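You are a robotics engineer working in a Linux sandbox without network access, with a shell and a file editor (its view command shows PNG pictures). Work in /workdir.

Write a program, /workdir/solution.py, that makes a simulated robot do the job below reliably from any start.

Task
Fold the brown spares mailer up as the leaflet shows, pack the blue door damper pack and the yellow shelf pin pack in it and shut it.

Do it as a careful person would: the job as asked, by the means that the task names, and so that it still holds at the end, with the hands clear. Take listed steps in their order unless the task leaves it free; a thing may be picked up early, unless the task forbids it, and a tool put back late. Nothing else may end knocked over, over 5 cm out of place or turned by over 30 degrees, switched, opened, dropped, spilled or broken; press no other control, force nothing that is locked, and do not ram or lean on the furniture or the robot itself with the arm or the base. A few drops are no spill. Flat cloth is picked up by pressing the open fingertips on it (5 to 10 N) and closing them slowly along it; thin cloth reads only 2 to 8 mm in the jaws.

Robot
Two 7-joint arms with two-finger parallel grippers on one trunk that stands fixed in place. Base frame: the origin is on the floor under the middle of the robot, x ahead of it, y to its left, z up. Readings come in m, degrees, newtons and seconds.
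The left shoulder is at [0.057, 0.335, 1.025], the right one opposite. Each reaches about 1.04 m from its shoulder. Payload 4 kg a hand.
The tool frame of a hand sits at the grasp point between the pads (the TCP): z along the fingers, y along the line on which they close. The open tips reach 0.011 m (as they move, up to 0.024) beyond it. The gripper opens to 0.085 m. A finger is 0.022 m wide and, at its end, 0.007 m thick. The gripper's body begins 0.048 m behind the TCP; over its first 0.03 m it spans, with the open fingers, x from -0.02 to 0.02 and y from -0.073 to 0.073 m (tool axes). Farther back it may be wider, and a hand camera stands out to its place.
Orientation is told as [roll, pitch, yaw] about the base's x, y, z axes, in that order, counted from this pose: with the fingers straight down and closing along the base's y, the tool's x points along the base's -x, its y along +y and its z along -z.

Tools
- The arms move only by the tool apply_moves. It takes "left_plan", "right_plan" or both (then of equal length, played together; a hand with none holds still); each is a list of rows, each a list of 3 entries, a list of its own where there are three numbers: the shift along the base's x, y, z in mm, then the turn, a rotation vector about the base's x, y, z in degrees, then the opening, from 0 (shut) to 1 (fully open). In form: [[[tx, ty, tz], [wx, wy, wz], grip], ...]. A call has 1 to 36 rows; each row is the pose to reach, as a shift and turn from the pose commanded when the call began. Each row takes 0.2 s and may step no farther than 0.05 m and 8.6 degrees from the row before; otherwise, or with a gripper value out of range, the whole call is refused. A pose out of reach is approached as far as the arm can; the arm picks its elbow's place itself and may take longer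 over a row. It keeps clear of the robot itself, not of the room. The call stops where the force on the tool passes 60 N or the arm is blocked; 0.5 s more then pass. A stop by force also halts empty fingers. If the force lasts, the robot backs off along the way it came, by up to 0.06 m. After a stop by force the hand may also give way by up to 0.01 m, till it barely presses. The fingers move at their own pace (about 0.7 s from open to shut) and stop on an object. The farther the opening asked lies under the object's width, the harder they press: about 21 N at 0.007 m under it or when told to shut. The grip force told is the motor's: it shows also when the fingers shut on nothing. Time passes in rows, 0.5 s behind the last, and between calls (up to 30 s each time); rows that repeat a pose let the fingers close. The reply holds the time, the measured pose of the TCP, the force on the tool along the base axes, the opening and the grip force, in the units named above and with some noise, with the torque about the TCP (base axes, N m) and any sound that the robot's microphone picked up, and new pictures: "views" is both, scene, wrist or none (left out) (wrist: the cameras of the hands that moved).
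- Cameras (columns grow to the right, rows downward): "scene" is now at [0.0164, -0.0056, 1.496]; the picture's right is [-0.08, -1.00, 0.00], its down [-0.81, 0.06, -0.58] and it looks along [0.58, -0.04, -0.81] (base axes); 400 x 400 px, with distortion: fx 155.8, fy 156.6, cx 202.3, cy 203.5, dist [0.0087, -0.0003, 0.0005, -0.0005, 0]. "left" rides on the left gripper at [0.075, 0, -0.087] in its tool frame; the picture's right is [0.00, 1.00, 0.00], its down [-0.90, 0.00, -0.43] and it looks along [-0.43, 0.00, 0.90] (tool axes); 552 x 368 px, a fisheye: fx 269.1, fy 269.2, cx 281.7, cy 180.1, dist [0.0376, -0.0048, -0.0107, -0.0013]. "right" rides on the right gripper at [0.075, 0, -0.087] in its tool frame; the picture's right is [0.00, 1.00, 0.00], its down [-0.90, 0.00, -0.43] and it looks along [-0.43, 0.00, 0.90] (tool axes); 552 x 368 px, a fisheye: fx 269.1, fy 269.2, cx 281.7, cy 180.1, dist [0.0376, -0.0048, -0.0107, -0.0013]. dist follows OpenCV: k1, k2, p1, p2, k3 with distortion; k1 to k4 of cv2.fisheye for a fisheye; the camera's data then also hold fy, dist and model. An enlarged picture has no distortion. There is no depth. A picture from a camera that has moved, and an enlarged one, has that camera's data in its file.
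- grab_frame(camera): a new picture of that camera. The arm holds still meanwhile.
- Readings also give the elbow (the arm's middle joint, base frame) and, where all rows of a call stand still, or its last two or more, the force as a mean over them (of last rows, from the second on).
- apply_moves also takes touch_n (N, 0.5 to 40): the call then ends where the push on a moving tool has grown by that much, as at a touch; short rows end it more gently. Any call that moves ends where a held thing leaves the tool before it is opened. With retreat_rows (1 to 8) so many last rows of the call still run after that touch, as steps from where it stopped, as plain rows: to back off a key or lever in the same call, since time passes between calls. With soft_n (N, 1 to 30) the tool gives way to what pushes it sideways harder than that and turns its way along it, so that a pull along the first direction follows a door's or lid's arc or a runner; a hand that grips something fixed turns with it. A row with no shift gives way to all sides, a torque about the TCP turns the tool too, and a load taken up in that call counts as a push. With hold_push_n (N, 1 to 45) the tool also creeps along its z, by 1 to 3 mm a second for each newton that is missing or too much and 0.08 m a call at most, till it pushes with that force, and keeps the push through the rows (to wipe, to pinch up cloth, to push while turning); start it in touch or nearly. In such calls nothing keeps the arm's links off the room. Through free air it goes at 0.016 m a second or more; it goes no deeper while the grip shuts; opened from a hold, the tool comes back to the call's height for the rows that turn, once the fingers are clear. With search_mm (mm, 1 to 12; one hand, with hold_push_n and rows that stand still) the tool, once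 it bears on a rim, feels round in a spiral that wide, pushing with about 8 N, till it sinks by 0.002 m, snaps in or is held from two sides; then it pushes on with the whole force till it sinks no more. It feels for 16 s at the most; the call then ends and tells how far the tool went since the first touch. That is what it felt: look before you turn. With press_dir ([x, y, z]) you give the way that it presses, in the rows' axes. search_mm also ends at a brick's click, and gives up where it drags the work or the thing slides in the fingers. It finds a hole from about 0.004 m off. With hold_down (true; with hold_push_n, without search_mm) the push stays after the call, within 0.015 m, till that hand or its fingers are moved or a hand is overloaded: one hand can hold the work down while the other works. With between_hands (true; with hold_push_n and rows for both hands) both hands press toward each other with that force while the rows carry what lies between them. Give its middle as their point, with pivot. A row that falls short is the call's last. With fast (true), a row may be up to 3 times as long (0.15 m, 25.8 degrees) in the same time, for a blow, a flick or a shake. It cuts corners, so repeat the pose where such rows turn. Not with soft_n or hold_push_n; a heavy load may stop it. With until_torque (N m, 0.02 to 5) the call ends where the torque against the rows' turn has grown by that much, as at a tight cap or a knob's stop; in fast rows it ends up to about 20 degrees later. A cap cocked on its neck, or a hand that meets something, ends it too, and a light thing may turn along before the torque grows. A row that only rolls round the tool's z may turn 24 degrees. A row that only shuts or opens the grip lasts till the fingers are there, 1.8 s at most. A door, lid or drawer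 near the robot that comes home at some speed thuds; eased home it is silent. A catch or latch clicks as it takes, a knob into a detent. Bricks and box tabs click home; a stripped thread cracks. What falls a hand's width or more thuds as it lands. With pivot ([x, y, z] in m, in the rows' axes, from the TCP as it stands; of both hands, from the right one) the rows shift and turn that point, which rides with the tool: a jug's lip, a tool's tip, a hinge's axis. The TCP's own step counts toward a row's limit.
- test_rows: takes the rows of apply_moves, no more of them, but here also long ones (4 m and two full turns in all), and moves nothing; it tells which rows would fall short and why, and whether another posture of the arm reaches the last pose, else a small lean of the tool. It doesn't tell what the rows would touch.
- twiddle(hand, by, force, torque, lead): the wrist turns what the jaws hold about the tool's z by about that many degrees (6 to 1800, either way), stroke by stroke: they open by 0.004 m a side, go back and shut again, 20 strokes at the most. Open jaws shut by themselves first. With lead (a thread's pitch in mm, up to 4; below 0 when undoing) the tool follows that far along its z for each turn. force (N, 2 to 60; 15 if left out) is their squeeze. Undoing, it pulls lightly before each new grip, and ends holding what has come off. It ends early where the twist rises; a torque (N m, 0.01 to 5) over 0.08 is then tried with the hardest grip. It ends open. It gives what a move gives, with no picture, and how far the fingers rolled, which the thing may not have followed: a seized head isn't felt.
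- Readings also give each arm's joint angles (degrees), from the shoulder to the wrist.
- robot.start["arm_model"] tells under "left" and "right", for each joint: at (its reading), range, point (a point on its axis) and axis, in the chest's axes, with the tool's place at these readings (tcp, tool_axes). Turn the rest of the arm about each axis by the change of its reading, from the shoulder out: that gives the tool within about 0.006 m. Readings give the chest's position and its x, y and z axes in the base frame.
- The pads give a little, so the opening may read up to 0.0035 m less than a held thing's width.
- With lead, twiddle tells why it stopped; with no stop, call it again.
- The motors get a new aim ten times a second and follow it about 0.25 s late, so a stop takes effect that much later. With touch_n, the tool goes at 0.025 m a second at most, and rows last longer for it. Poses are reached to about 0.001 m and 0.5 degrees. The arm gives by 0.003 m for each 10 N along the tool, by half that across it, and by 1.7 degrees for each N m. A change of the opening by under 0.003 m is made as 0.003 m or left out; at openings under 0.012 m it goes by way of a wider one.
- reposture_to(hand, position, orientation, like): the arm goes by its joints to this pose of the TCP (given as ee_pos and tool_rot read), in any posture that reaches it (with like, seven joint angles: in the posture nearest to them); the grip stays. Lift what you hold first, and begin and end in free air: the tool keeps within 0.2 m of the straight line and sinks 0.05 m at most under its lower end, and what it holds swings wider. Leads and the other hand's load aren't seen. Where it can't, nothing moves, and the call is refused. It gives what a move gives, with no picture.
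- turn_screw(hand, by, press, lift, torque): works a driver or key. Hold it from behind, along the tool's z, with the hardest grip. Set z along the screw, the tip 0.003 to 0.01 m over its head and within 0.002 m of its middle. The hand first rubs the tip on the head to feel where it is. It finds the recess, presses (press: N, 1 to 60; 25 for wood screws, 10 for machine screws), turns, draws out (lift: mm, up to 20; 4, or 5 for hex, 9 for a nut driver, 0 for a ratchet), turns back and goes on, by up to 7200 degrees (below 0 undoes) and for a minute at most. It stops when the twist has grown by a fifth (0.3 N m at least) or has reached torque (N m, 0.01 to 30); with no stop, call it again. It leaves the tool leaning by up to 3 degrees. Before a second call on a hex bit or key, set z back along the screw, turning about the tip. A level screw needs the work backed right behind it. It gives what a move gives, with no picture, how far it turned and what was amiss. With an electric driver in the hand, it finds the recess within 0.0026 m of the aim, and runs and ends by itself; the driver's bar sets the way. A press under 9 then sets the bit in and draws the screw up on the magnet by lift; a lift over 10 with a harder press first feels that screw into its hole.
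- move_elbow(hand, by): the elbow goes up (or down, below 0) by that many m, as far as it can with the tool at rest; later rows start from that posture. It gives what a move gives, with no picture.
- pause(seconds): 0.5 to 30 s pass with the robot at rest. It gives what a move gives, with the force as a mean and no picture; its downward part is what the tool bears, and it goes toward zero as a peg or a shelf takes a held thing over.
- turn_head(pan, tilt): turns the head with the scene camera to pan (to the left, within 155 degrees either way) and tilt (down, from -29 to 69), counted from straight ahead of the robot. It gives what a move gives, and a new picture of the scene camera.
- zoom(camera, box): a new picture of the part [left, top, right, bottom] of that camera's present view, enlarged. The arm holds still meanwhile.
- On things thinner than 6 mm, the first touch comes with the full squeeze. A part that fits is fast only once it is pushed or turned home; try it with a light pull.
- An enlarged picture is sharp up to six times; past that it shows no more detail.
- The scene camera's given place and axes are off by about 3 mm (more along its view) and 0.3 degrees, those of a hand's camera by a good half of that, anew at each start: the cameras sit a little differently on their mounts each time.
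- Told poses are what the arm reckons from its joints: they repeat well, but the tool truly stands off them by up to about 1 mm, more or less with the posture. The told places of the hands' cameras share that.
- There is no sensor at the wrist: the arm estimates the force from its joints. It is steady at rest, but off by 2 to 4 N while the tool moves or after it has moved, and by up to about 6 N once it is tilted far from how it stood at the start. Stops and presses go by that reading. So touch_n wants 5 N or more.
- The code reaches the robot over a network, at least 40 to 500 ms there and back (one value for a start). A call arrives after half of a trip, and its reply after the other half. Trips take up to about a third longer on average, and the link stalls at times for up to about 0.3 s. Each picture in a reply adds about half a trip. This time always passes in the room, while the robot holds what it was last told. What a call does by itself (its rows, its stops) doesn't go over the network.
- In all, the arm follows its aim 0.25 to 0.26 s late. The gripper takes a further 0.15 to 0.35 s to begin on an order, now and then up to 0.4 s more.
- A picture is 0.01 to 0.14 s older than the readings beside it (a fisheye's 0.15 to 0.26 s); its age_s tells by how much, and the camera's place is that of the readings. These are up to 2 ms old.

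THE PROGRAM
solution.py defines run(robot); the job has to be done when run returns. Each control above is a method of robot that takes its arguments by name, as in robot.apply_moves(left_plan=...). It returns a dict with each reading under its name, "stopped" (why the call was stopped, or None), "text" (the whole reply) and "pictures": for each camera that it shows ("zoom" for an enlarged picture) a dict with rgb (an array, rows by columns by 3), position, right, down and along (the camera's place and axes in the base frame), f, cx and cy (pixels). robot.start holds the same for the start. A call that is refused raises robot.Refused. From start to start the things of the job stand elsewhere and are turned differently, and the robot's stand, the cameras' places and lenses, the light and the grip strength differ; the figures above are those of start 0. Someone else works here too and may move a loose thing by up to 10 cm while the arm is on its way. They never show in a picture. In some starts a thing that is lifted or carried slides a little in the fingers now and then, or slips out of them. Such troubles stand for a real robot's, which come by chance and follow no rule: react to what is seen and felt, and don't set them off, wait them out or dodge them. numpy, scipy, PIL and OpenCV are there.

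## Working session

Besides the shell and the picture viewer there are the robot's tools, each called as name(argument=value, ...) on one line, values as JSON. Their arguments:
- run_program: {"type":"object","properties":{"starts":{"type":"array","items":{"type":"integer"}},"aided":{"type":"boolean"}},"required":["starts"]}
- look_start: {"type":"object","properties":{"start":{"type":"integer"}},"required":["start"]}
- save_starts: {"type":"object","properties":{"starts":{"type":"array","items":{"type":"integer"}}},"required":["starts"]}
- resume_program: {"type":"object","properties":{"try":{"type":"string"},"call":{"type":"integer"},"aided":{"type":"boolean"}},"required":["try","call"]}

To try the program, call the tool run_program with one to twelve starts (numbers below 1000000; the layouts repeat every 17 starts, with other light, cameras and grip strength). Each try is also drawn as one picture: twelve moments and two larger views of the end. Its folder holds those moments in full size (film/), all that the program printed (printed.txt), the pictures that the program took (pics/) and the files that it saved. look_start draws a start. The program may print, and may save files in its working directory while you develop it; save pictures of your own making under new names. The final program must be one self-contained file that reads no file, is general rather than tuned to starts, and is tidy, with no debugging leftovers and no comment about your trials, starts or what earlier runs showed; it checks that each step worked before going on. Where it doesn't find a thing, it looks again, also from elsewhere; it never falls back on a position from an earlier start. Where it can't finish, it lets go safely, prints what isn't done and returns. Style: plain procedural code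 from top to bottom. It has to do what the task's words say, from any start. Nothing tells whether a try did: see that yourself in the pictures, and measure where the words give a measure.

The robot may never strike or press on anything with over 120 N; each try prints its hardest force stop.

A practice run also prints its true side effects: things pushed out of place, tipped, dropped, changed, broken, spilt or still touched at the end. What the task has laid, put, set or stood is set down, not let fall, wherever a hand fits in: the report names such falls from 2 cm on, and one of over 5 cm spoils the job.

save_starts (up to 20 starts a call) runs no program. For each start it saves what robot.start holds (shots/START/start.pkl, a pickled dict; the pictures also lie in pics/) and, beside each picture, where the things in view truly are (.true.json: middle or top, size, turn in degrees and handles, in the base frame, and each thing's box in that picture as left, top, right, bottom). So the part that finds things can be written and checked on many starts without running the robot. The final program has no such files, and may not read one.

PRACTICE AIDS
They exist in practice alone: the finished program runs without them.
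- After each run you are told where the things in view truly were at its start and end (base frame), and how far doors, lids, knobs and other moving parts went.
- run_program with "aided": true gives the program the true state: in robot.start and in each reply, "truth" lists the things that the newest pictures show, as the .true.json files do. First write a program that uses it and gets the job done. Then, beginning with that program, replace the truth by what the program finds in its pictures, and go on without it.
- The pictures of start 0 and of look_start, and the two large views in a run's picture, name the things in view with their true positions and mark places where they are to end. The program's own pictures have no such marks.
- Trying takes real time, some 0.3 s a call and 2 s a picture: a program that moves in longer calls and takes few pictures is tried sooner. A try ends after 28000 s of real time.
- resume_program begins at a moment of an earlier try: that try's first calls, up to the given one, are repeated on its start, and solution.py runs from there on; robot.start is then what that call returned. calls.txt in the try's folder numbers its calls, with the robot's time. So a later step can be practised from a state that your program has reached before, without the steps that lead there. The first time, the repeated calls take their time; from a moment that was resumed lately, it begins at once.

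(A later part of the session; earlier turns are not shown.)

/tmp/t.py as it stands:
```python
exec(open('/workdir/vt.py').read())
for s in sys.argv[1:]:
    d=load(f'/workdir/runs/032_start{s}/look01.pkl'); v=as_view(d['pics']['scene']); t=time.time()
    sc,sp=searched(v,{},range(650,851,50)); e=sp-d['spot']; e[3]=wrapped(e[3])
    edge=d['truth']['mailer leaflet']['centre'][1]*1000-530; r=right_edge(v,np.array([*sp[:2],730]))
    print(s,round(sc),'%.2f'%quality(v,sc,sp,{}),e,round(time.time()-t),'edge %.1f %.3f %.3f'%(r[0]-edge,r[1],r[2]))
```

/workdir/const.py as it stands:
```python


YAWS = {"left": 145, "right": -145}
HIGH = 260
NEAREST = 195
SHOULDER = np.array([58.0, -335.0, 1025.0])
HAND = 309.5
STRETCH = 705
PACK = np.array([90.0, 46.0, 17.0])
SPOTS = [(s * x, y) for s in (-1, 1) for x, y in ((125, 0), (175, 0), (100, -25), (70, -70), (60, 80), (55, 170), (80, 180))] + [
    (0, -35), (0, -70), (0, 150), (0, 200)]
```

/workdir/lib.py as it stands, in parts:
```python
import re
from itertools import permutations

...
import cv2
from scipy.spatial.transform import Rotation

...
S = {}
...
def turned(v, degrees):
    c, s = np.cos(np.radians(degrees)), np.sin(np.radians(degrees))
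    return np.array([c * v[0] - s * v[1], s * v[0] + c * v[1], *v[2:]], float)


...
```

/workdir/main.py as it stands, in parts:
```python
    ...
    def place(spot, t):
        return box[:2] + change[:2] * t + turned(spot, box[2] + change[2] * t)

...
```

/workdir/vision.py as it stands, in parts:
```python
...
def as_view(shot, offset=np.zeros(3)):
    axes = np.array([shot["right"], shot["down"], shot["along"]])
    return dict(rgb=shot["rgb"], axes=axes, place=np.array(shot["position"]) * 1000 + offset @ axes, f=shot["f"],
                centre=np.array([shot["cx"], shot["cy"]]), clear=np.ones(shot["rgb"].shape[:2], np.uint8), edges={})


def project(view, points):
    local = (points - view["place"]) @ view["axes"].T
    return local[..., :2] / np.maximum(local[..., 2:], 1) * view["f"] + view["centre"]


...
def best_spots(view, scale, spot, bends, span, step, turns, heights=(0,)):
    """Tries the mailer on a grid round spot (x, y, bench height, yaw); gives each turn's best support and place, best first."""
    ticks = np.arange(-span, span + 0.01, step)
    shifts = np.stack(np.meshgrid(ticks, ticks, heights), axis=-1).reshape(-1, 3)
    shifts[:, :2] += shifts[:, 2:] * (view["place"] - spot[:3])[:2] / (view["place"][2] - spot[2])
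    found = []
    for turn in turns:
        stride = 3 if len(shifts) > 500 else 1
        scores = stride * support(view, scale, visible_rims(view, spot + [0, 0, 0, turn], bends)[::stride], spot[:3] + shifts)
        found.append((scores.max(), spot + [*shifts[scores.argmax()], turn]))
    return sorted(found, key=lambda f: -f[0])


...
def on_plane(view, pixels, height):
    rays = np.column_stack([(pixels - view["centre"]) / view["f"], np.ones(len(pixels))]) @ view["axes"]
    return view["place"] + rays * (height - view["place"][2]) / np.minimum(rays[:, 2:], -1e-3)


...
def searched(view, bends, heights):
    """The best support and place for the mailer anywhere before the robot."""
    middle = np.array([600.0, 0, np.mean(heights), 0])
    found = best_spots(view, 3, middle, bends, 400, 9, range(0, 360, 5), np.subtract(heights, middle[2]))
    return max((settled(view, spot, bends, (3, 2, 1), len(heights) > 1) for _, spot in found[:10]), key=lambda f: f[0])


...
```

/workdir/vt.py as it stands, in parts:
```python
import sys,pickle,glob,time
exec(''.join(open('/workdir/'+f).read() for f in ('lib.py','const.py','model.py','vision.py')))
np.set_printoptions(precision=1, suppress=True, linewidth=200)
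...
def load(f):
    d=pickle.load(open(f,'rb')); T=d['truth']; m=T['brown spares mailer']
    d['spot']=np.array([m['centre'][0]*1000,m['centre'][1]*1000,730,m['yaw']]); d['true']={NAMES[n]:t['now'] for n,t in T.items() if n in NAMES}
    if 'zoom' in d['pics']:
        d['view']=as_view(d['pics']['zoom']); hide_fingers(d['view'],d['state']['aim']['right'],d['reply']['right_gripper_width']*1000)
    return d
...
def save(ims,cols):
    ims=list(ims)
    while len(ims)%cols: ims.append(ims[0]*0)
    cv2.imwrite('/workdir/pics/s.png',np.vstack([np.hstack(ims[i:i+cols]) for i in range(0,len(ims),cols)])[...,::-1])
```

View /workdir/pics/s.png

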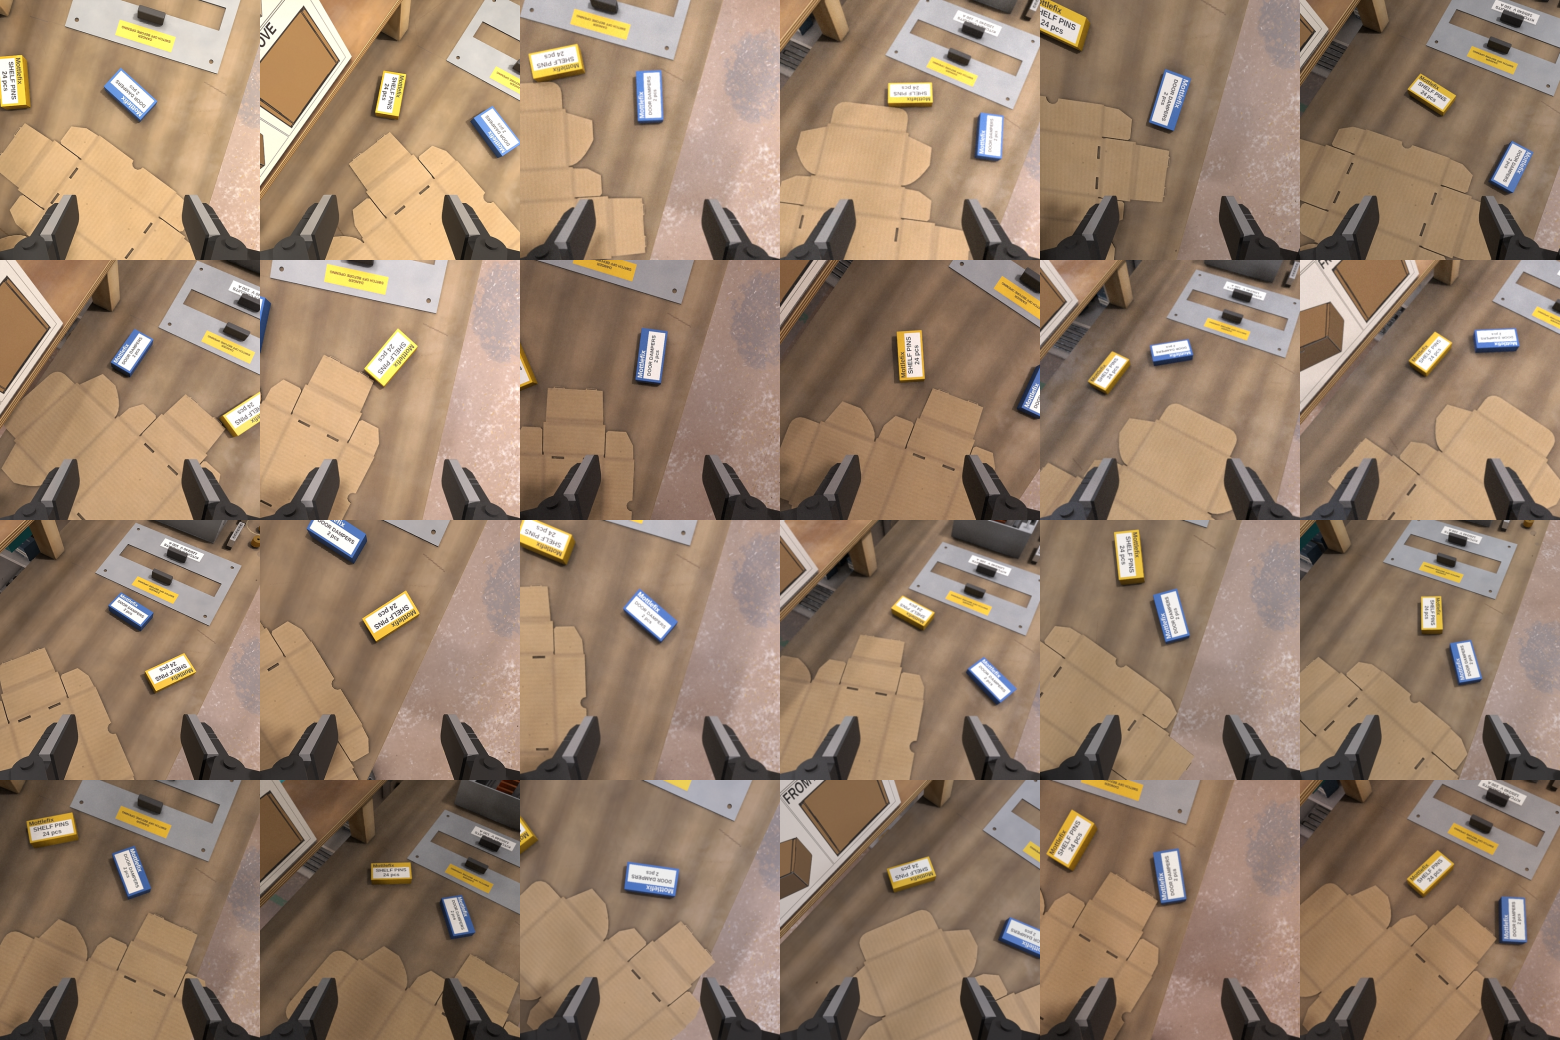

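```bash
cd /workdir && python3 - <<'E'
s=open('vision.py').read()
s=s.replace('''    found = best_spots(view, 3, middle, bends, 400, 9, range(0, 360, 5), np.subtract(heights, middle[2]))
''','''    found = best_spots(view, 3, middle, bends, 350, 9, range(0, 360, 5), np.subtract(heights, middle[2]))
''')
s=s.replace("stride = 3 if len(shifts) > 500 else 1","stride = 1 if len(shifts) < 500 else 3 if len(shifts) < 5000 else 7")
s+='''

def pack_corners(pack, base):
    """The eight corners of a pack (x, y, yaw, width) that lies flat or on its long side at this height."""
    size = np.array([PACK[0], pack[3], PACK[1] + PACK[2] - pack[3]])
    return np.array([turned(size * (x, y, z), pack[2]) + [*pack[:2], base] for x in (-0.5, 0.5) for y in (-0.5, 0.5) for z in (0, 1)])


def seen_pack(view, colour, base):
    """Fits a pack's outline to each blob of its colour on the bench; gives the best one's misfit in mm and its place."""
    logs = np.log(cv2.GaussianBlur(np.float32(view["rgb"]), (0, 0), 0.7) + 12)
    tint = logs[..., 2] - logs[..., 0] - 0.75 if colour == "blue" else logs[..., 1] - logs[..., 2] - 0.42
    level = np.median(logs[..., 2] - logs[..., 0] if colour == "blue" else logs[..., 1] - logs[..., 2])
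    mask = np.uint8(tint > level)
    count, labels = cv2.connectedComponents(cv2.dilate(mask, np.ones((5, 5))))
    ways = np.array([turned([1, 0], a) for a in range(0, 360, 15)]).T
    best = np.inf, None
    for label in range(1, count):
        pixels = np.argwhere((labels == label) & (mask > 0))[:, ::-1]
        middle = on_plane(view, (pixels.min(axis=0) + pixels.max(axis=0))[None] / 2, base + 10)[0]
        pixel = (middle - view["place"]) @ view["axes"][2] / view["f"]
        if not (500 < len(pixels) * pixel ** 2 < 7000 and middle[0] < 1100 and -30 < middle[1] - S["edge"] < 520):
            continue
        extent = (pixels @ ways).max(axis=0)
        for across, yaw in product(PACK[1:], (0, 60, 120)):
            fit = least_squares(lambda p: ((project(view, pack_corners([*p, across], base)) @ ways).max(axis=0) - extent) * pixel,
                                [*middle[:2], yaw], loss="soft_l1", diff_step=1e-3, max_nfev=30)
            misfit = np.abs(fit.fun).mean() + 1.0 * (across < PACK[1])
            if DEBUG: print('  ',colour,np.round(middle[:2]),across,round(misfit,1),round(len(pixels)/cv2.contourArea(cv2.convexHull(pixels)),2),round(fit.fun.mean(),1))
            if misfit < best[0]:
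                best = misfit, np.array([*fit.x, across])
    return best
DEBUG=0
'''
open('vision.py','w').write(s)
l=open('lib.py').read()
l=l.replace("from itertools import permutations","from itertools import permutations, product").replace("from scipy.spatial.transform","from scipy.optimize import least_squares\nfrom scipy.spatial.transform")
open('lib.py','w').write(l)
E
(python3 /tmp/t.py 0 1 2 3 4 6 > /tmp/a.txt &  python3 /tmp/t.py 7 8 9 10 11 12 >/tmp/b.txt; wait); cat /tmp/a.txt /tmp/b.txt
cat > /tmp/p.py <<'E'
exec(open('/workdir/vt.py').read())
def err(d,v,c):
    m,p=seen_pack(v,c,730); t=[x for n,x in d['truth'].items() if n.startswith(c)][0]
    return f'{c[0]} none' if p is None else f"{c[0]} {m:.1f} ({p[0]-t['centre'][0]*1000:.0f} {p[1]-t['centre'][1]*1000:.0f} {(p[2]-t['yaw']+90)%180-90:.0f} w{p[3]:.0f})"
for s in (0,1,2,3,4,6,7,8,9,10,11,12):
    d=load(f'/workdir/runs/032_start{s}/look01.pkl'); v=as_view(d['pics']['scene']); S['edge']=d['truth']['mailer leaflet']['centre'][1]*1000-530
    o=[err(d,v,c) for c in ('blue','yellow')]
    for n,c in ((2,'blue'),(3,'yellow')):
        d=load(f'/workdir/runs/032_start{s}/look0{n}.pkl'); o.append(err(d,d['view'],c))
    print(s,*o,sep=' | ')
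E
time python3 /tmp/p.py
```

```text
0 4002 1.38 [ 2.  -5.3  2.5 -0.3] 12 edge -9.4 0.104 0.026
1 4170 1.37 [ 4.2  1.8 -4.9 -0.2] 13 edge -1.9 0.111 0.020
2 3878 1.33 [ 2.4  5.4  4.5 -0.4] 13 edge -0.0 0.119 0.025
3 2851 0.96 [ 1.9 -1.4 -2.8 -0.2] 14 edge -2.7 0.121 0.031
4 3321 1.19 [ 2.5  0.5 -1.6 -0.1] 13 edge -3.7 0.109 0.025
6 3955 1.30 [ 0.5  1.6 -5.8  0.3] 14 edge -1.1 0.091 0.020
7 4073 1.41 [7.  0.3 5.3 0.3] 12 edge -3.8 0.119 0.025
8 3293 1.18 [-0.5 -1.4 -1.8  0.1] 12 edge -5.4 0.107 0.027
9 3594 1.24 [ 4.5  0.  15.7 -0.4] 13 edge -4.7 0.098 0.020
10 3459 1.24 [-2.4 -4.  -0.8 -0.6] 12 edge -7.5 0.079 0.057
11 3700 1.24 [ 3.3  3.7 -8.3  0.2] 15 edge 0.8 0.101 0.018
12 3635 1.22 [-5.8  0.4  5.3  0.1] 14 edge -7.8 0.119 0.026
0 | b 12.5 (-1 5 -41 w46) | y 4.6 (4 -4 -2 w46) | b 1.8 (1 -0 -2 w46) | y 1.3 (1 1 -1 w46)
1 | b 8.7 (3 0 -8 w46) | y 7.1 (-4 -3 17 w46) | b 2.1 (-3 2 -2 w46) | y 1.9 (-3 1 -1 w46)
2 | b none | y 7.7 (138 -75 42 w46) | b 1.7 (-4 1 0 w46) | y 1.8 (-2 -0 -0 w46)
3 | b none | y 7.9 (114 86 -29 w46) | b 2.1 (3 -1 0 w46) | y 1.4 (-3 1 -1 w46)
4 | b none | y 5.8 (3 1 -3 w46) | b 1.9 (1 -1 -0 w46) | y 1.5 (-0 2 -0 w46)
6 | b 11.7 (-7 -6 28 w46) | y 7.3 (-5 6 11 w46) | b 2.5 (2 0 2 w46) | y 1.4 (1 -0 -0 w46)
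7 | b 14.0 (3 8 -44 w46) | y 5.7 (14 0 5 w46) | b 1.7 (4 4 -1 w46) | y 1.1 (2 3 -0 w46)
8 | b none | y 6.4 (-3 -4 -6 w46) | b 2.1 (1 0 -2 w46) | y 4.0 (2 0 -2 w46)
9 | b 8.1 (24 2 -11 w46) | y 4.3 (24 1 -4 w46) | b 2.5 (-1 -2 -1 w46) | y 2.2 (-1 -2 -2 w46)
10 | b 7.9 (2 -3 -11 w46) | y 2.8 (-4 -7 8 w46) | b 1.4 (5 2 -0 w46) | y 1.2 (3 -0 -1 w46)
11 | b 12.9 (-10 -4 35 w46) | y 5.4 (-5 1 7 w46) | b 2.0 (-3 -1 0 w46) | y 1.8 (-2 -1 -1 w46)
12 | b 8.7 (3 1 -13 w46) | y 2.7 (0 1 2 w46) | b 2.0 (-1 1 0 w46) | y 1.3 (-1 -1 1 w46)
real	0m4.237s
user	0m4.258s
sys	0m0.152s
```

```bash
cd /workdir && cat > /tmp/p2.py <<'E'
exec(open('/workdir/vt.py').read())
ims=[]
for s,n,c in ((6,2,'blue'),(9,2,'blue'),(1,2,'blue'),(8,3,'yellow'),(4,3,'yellow'),(10,3,'yellow')):
    d=load(f'/workdir/runs/032_start{s}/look0{n}.pkl'); v=d['view']; S['edge']=d['truth']['mailer leaflet']['centre'][1]*1000-530
    m,p=seen_pack(v,c,730); uv=project(v,pack_corners(p,730)); u0,v0=np.int32(uv.mean(0))-75
    logs=np.log(cv2.GaussianBlur(np.float32(v['rgb']),(0,0),.7)+12); t=logs[...,2]-logs[...,0] if c=='blue' else logs[...,1]-logs[...,2]; t-=np.median(t)
    a=cv2.resize(v['rgb'][v0:v0+150,u0:u0+150],(260,260),interpolation=cv2.INTER_CUBIC)
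    for q in uv: cv2.circle(a,tuple(np.int32((q-[u0,v0]+.5)*260/150)),2,(255,0,0),-1)
    b=cv2.resize(np.uint8(np.clip(t*160,0,255))[v0:v0+150,u0:u0+150],(260,260))[...,None].repeat(3,2); b[...,0][b[...,1]>160*(.75 if c=='blue' else .42)]=0
    ims.append(np.vstack([a,b]))
save(ims,6)
print([ (n,t.get('size')) for n,t in d['truth'].items() if 'pack' in n])
E
python3 /tmp/p2.py
```

```text
[('blue door damper pack', [0.09, 0.046, 0.017]), ('yellow shelf pin pack', [0.09, 0.046, 0.017])]
```

View /workdir/pics/s.png

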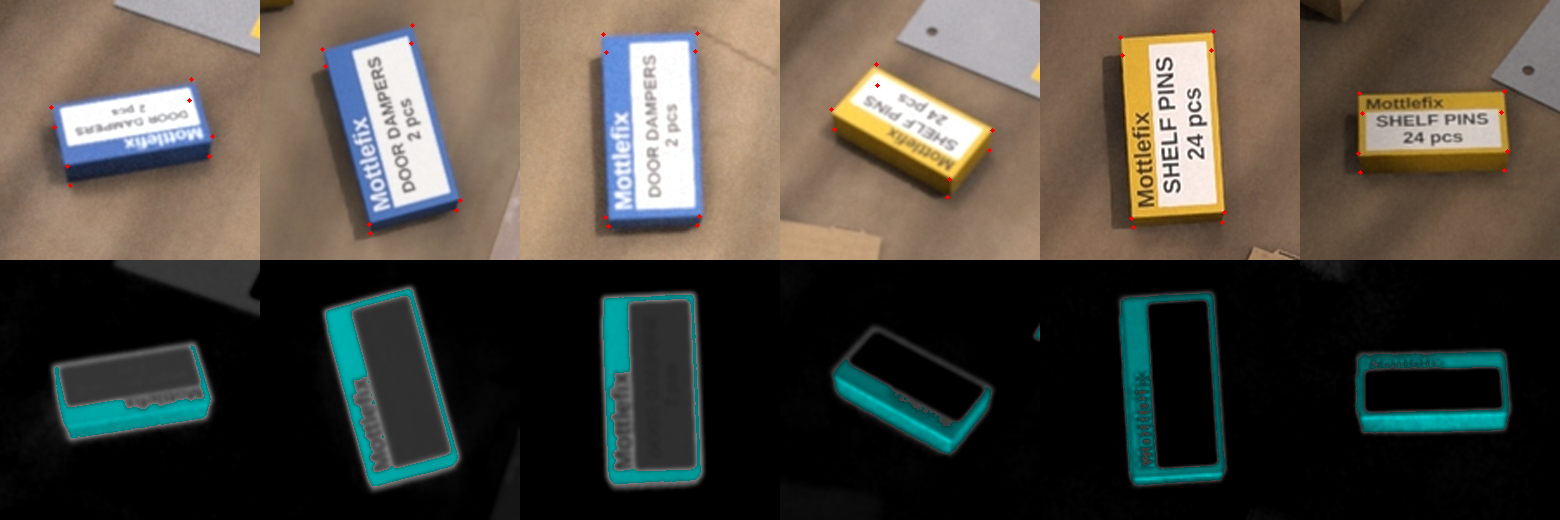

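```bash
cd /workdir && python3 - <<'E'
s=open('vision.py').read()
a=s.index('def seen_pack')
s=s[:a]+'''def blobs(view, colour):
    """The pixels of each patch of this colour, once alone and once with the white that adjoins it."""
    logs = np.log(cv2.GaussianBlur(np.float32(view["rgb"]), (0, 0), 0.6) + 12)
    logs -= np.median(logs.reshape(-1, 3), axis=0)
    tinted = logs[..., 2] - logs[..., 0] > 0.65 if colour == "blue" else logs[..., 1] - logs[..., 2] > 0.36
    for mask in (tinted, tinted | (logs[..., 2] > 0.6)):
        labels = cv2.connectedComponents(cv2.dilate(np.uint8(mask), np.ones((3, 3))))[1]
        for label in np.flatnonzero(np.bincount(labels[tinted], minlength=1) > 25):
            yield np.argwhere((labels == label) & mask)[:, ::-1]


def seen_pack(view, colour, base):
    """Fits a pack's outline to each blob of its colour on the bench; gives the best one's misfit in mm and its place."""
    ways = np.array([turned([1, 0], a) for a in range(0, 360, 15)]).T
    best = np.inf, None
    for pixels in blobs(view, colour):
        middle = on_plane(view, (pixels.min(axis=0) + pixels.max(axis=0))[None] / 2, base + 10)[0]
        pixel = (middle - view["place"]) @ view["axes"][2] / view["f"]
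        if not (500 < len(pixels) * pixel ** 2 < 8000 and middle[0] < 1100 and -30 < middle[1] - S["edge"] < 520):
            continue
        extent = (pixels @ ways).max(axis=0) + 0.5
        for across, yaw in product(PACK[1:], (30, 90, 150)):
            fit = least_squares(lambda p: ((project(view, pack_corners([*p, across], base)) @ ways).max(axis=0) - extent) * pixel,
                                [*middle[:2], yaw], loss="soft_l1", max_nfev=30)
            misfit = np.abs(fit.fun).mean() + (across < PACK[1])
            if DEBUG: print('  ',colour,np.round(middle[:2]),across,round(misfit,1),round(fit.fun.mean(),1))
            if misfit < best[0]:
                best = misfit, np.array([*fit.x, across])
    return best
DEBUG=0
'''
open('vision.py','w').write(s)
E
python3 /tmp/p.py; cat > /tmp/p3.py <<'E'
exec(open('/tmp/p.py').read().split('for s in')[0])
for s in (17,22,23):
  for f in sorted(glob.glob(f'/workdir/runs/031_start{s}/look*.pkl'))[20:]:
    d=load(f); S['edge']=d['state']['edge']; print(s,f[-6:-4],d['tag'],err(d,d['view'],'blue'),err(d,d['view'],'yellow'))
E
python3 /tmp/p3.py
```

```text
0 | b 4.2 (5 -5 -1 w46) | y 3.3 (3 -5 2 w46) | b 1.1 (1 -0 -0 w46) | y 0.7 (1 1 -0 w46)
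1 | b 4.2 (2 1 -4 w46) | y 4.6 (-5 0 8 w46) | b 1.0 (-2 2 -0 w46) | y 1.3 (-3 1 -0 w46)
2 | b 4.2 (9 6 2 w46) | y 4.1 (9 6 -0 w46) | b 0.9 (-3 1 -0 w46) | y 1.1 (-2 -0 -0 w46)
3 | b 5.7 (7 -0 3 w46) | y 3.5 (-3 -1 -1 w46) | b 1.3 (2 -1 -0 w46) | y 0.9 (-3 1 -1 w46)
4 | b 3.6 (4 -1 -3 w46) | y 2.7 (2 0 -1 w46) | b 1.2 (2 -1 -0 w46) | y 0.9 (-0 2 -0 w46)
6 | b 4.6 (-6 -2 10 w46) | y 2.7 (-6 1 5 w46) | b 1.4 (2 -0 0 w46) | y 0.7 (1 -1 -0 w46)
7 | b 3.7 (16 0 1 w46) | y 2.4 (13 0 1 w46) | b 0.7 (4 4 -1 w46) | y 0.5 (2 3 0 w46)
8 | b 3.3 (-0 -2 -6 w46) | y 2.9 (-3 -3 -4 w46) | b 1.4 (1 0 -0 w46) | y 1.6 (2 0 0 w46)
9 | b 3.0 (20 0 -5 w46) | y 2.4 (22 0 -2 w46) | b 1.4 (-0 -2 -0 w46) | y 1.6 (-1 -2 -0 w46)
10 | b 3.3 (0 -4 -4 w46) | y 1.0 (-2 -5 2 w46) | b 0.5 (5 2 0 w46) | y 0.6 (3 -0 0 w46)
11 | b 4.7 (-1 3 1 w46) | y 2.8 (-5 1 3 w46) | b 1.3 (-2 -1 -0 w46) | y 1.2 (-2 -1 0 w46)
12 | b 3.9 (3 -0 -5 w46) | y 1.6 (-0 1 -0 w46) | b 1.0 (-0 0 -1 w46) | y 0.7 (-1 -1 0 w46)
17 21 look_for b 0.7 (3 -2 0 w46) y 1.4 (3 -3 -5 w46)
17 22 look_for b 0.3 (2 -2 0 w46) y none
17 23 look b 0.4 (-2 -0 -0 w46) y none
17 24 look_for b none y 0.6 (4 -1 -1 w46)
17 25 look_for b 7.3 (7 11 34 w46) y 0.4 (2 -1 0 w46)
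17 26 look b none y 0.4 (-2 -1 1 w46)
17 27 look_for b none y 0.4 (2 -0 -0 w46)
22 21 turn_to/look b none y none
22 22 look b none y none
22 23 look_for b 0.5 (3 -0 -0 w46) y 0.4 (2 2 1 w46)
22 24 look_for b 0.3 (2 0 -0 w46) y none
22 25 look b 0.5 (-0 0 -0 w46) y none
22 26 look_for b none y 0.4 (2 1 0 w46)
22 27 look_for b 3.9 (2 6 18 w46) y 0.4 (3 1 0 w46)
22 28 look b 0.5 (-0 0 -0 w46) y 1.0 (2 -1 2 w46)
22 29 look b none y none
23 21 look_for b 1.6 (1 1 -0 w46) y 0.7 (0 0 1 w46)
23 22 look_for b 1.3 (1 1 -0 w46) y 1.0 (0 -0 1 w46)
23 23 look_for b 0.7 (0 0 -0 w46) y none
23 24 look b 0.7 (-1 3 0 w46) y none
23 25 look_for b none y 0.8 (0 1 0 w46)
23 26 look_for b 3.5 (-2 2 1 w46) y 8.0 (-1 -21 1 w46)
23 27 look b 0.8 (-1 3 0 w46) y 0.6 (-0 3 2 w46)
23 28 look b none y none
```

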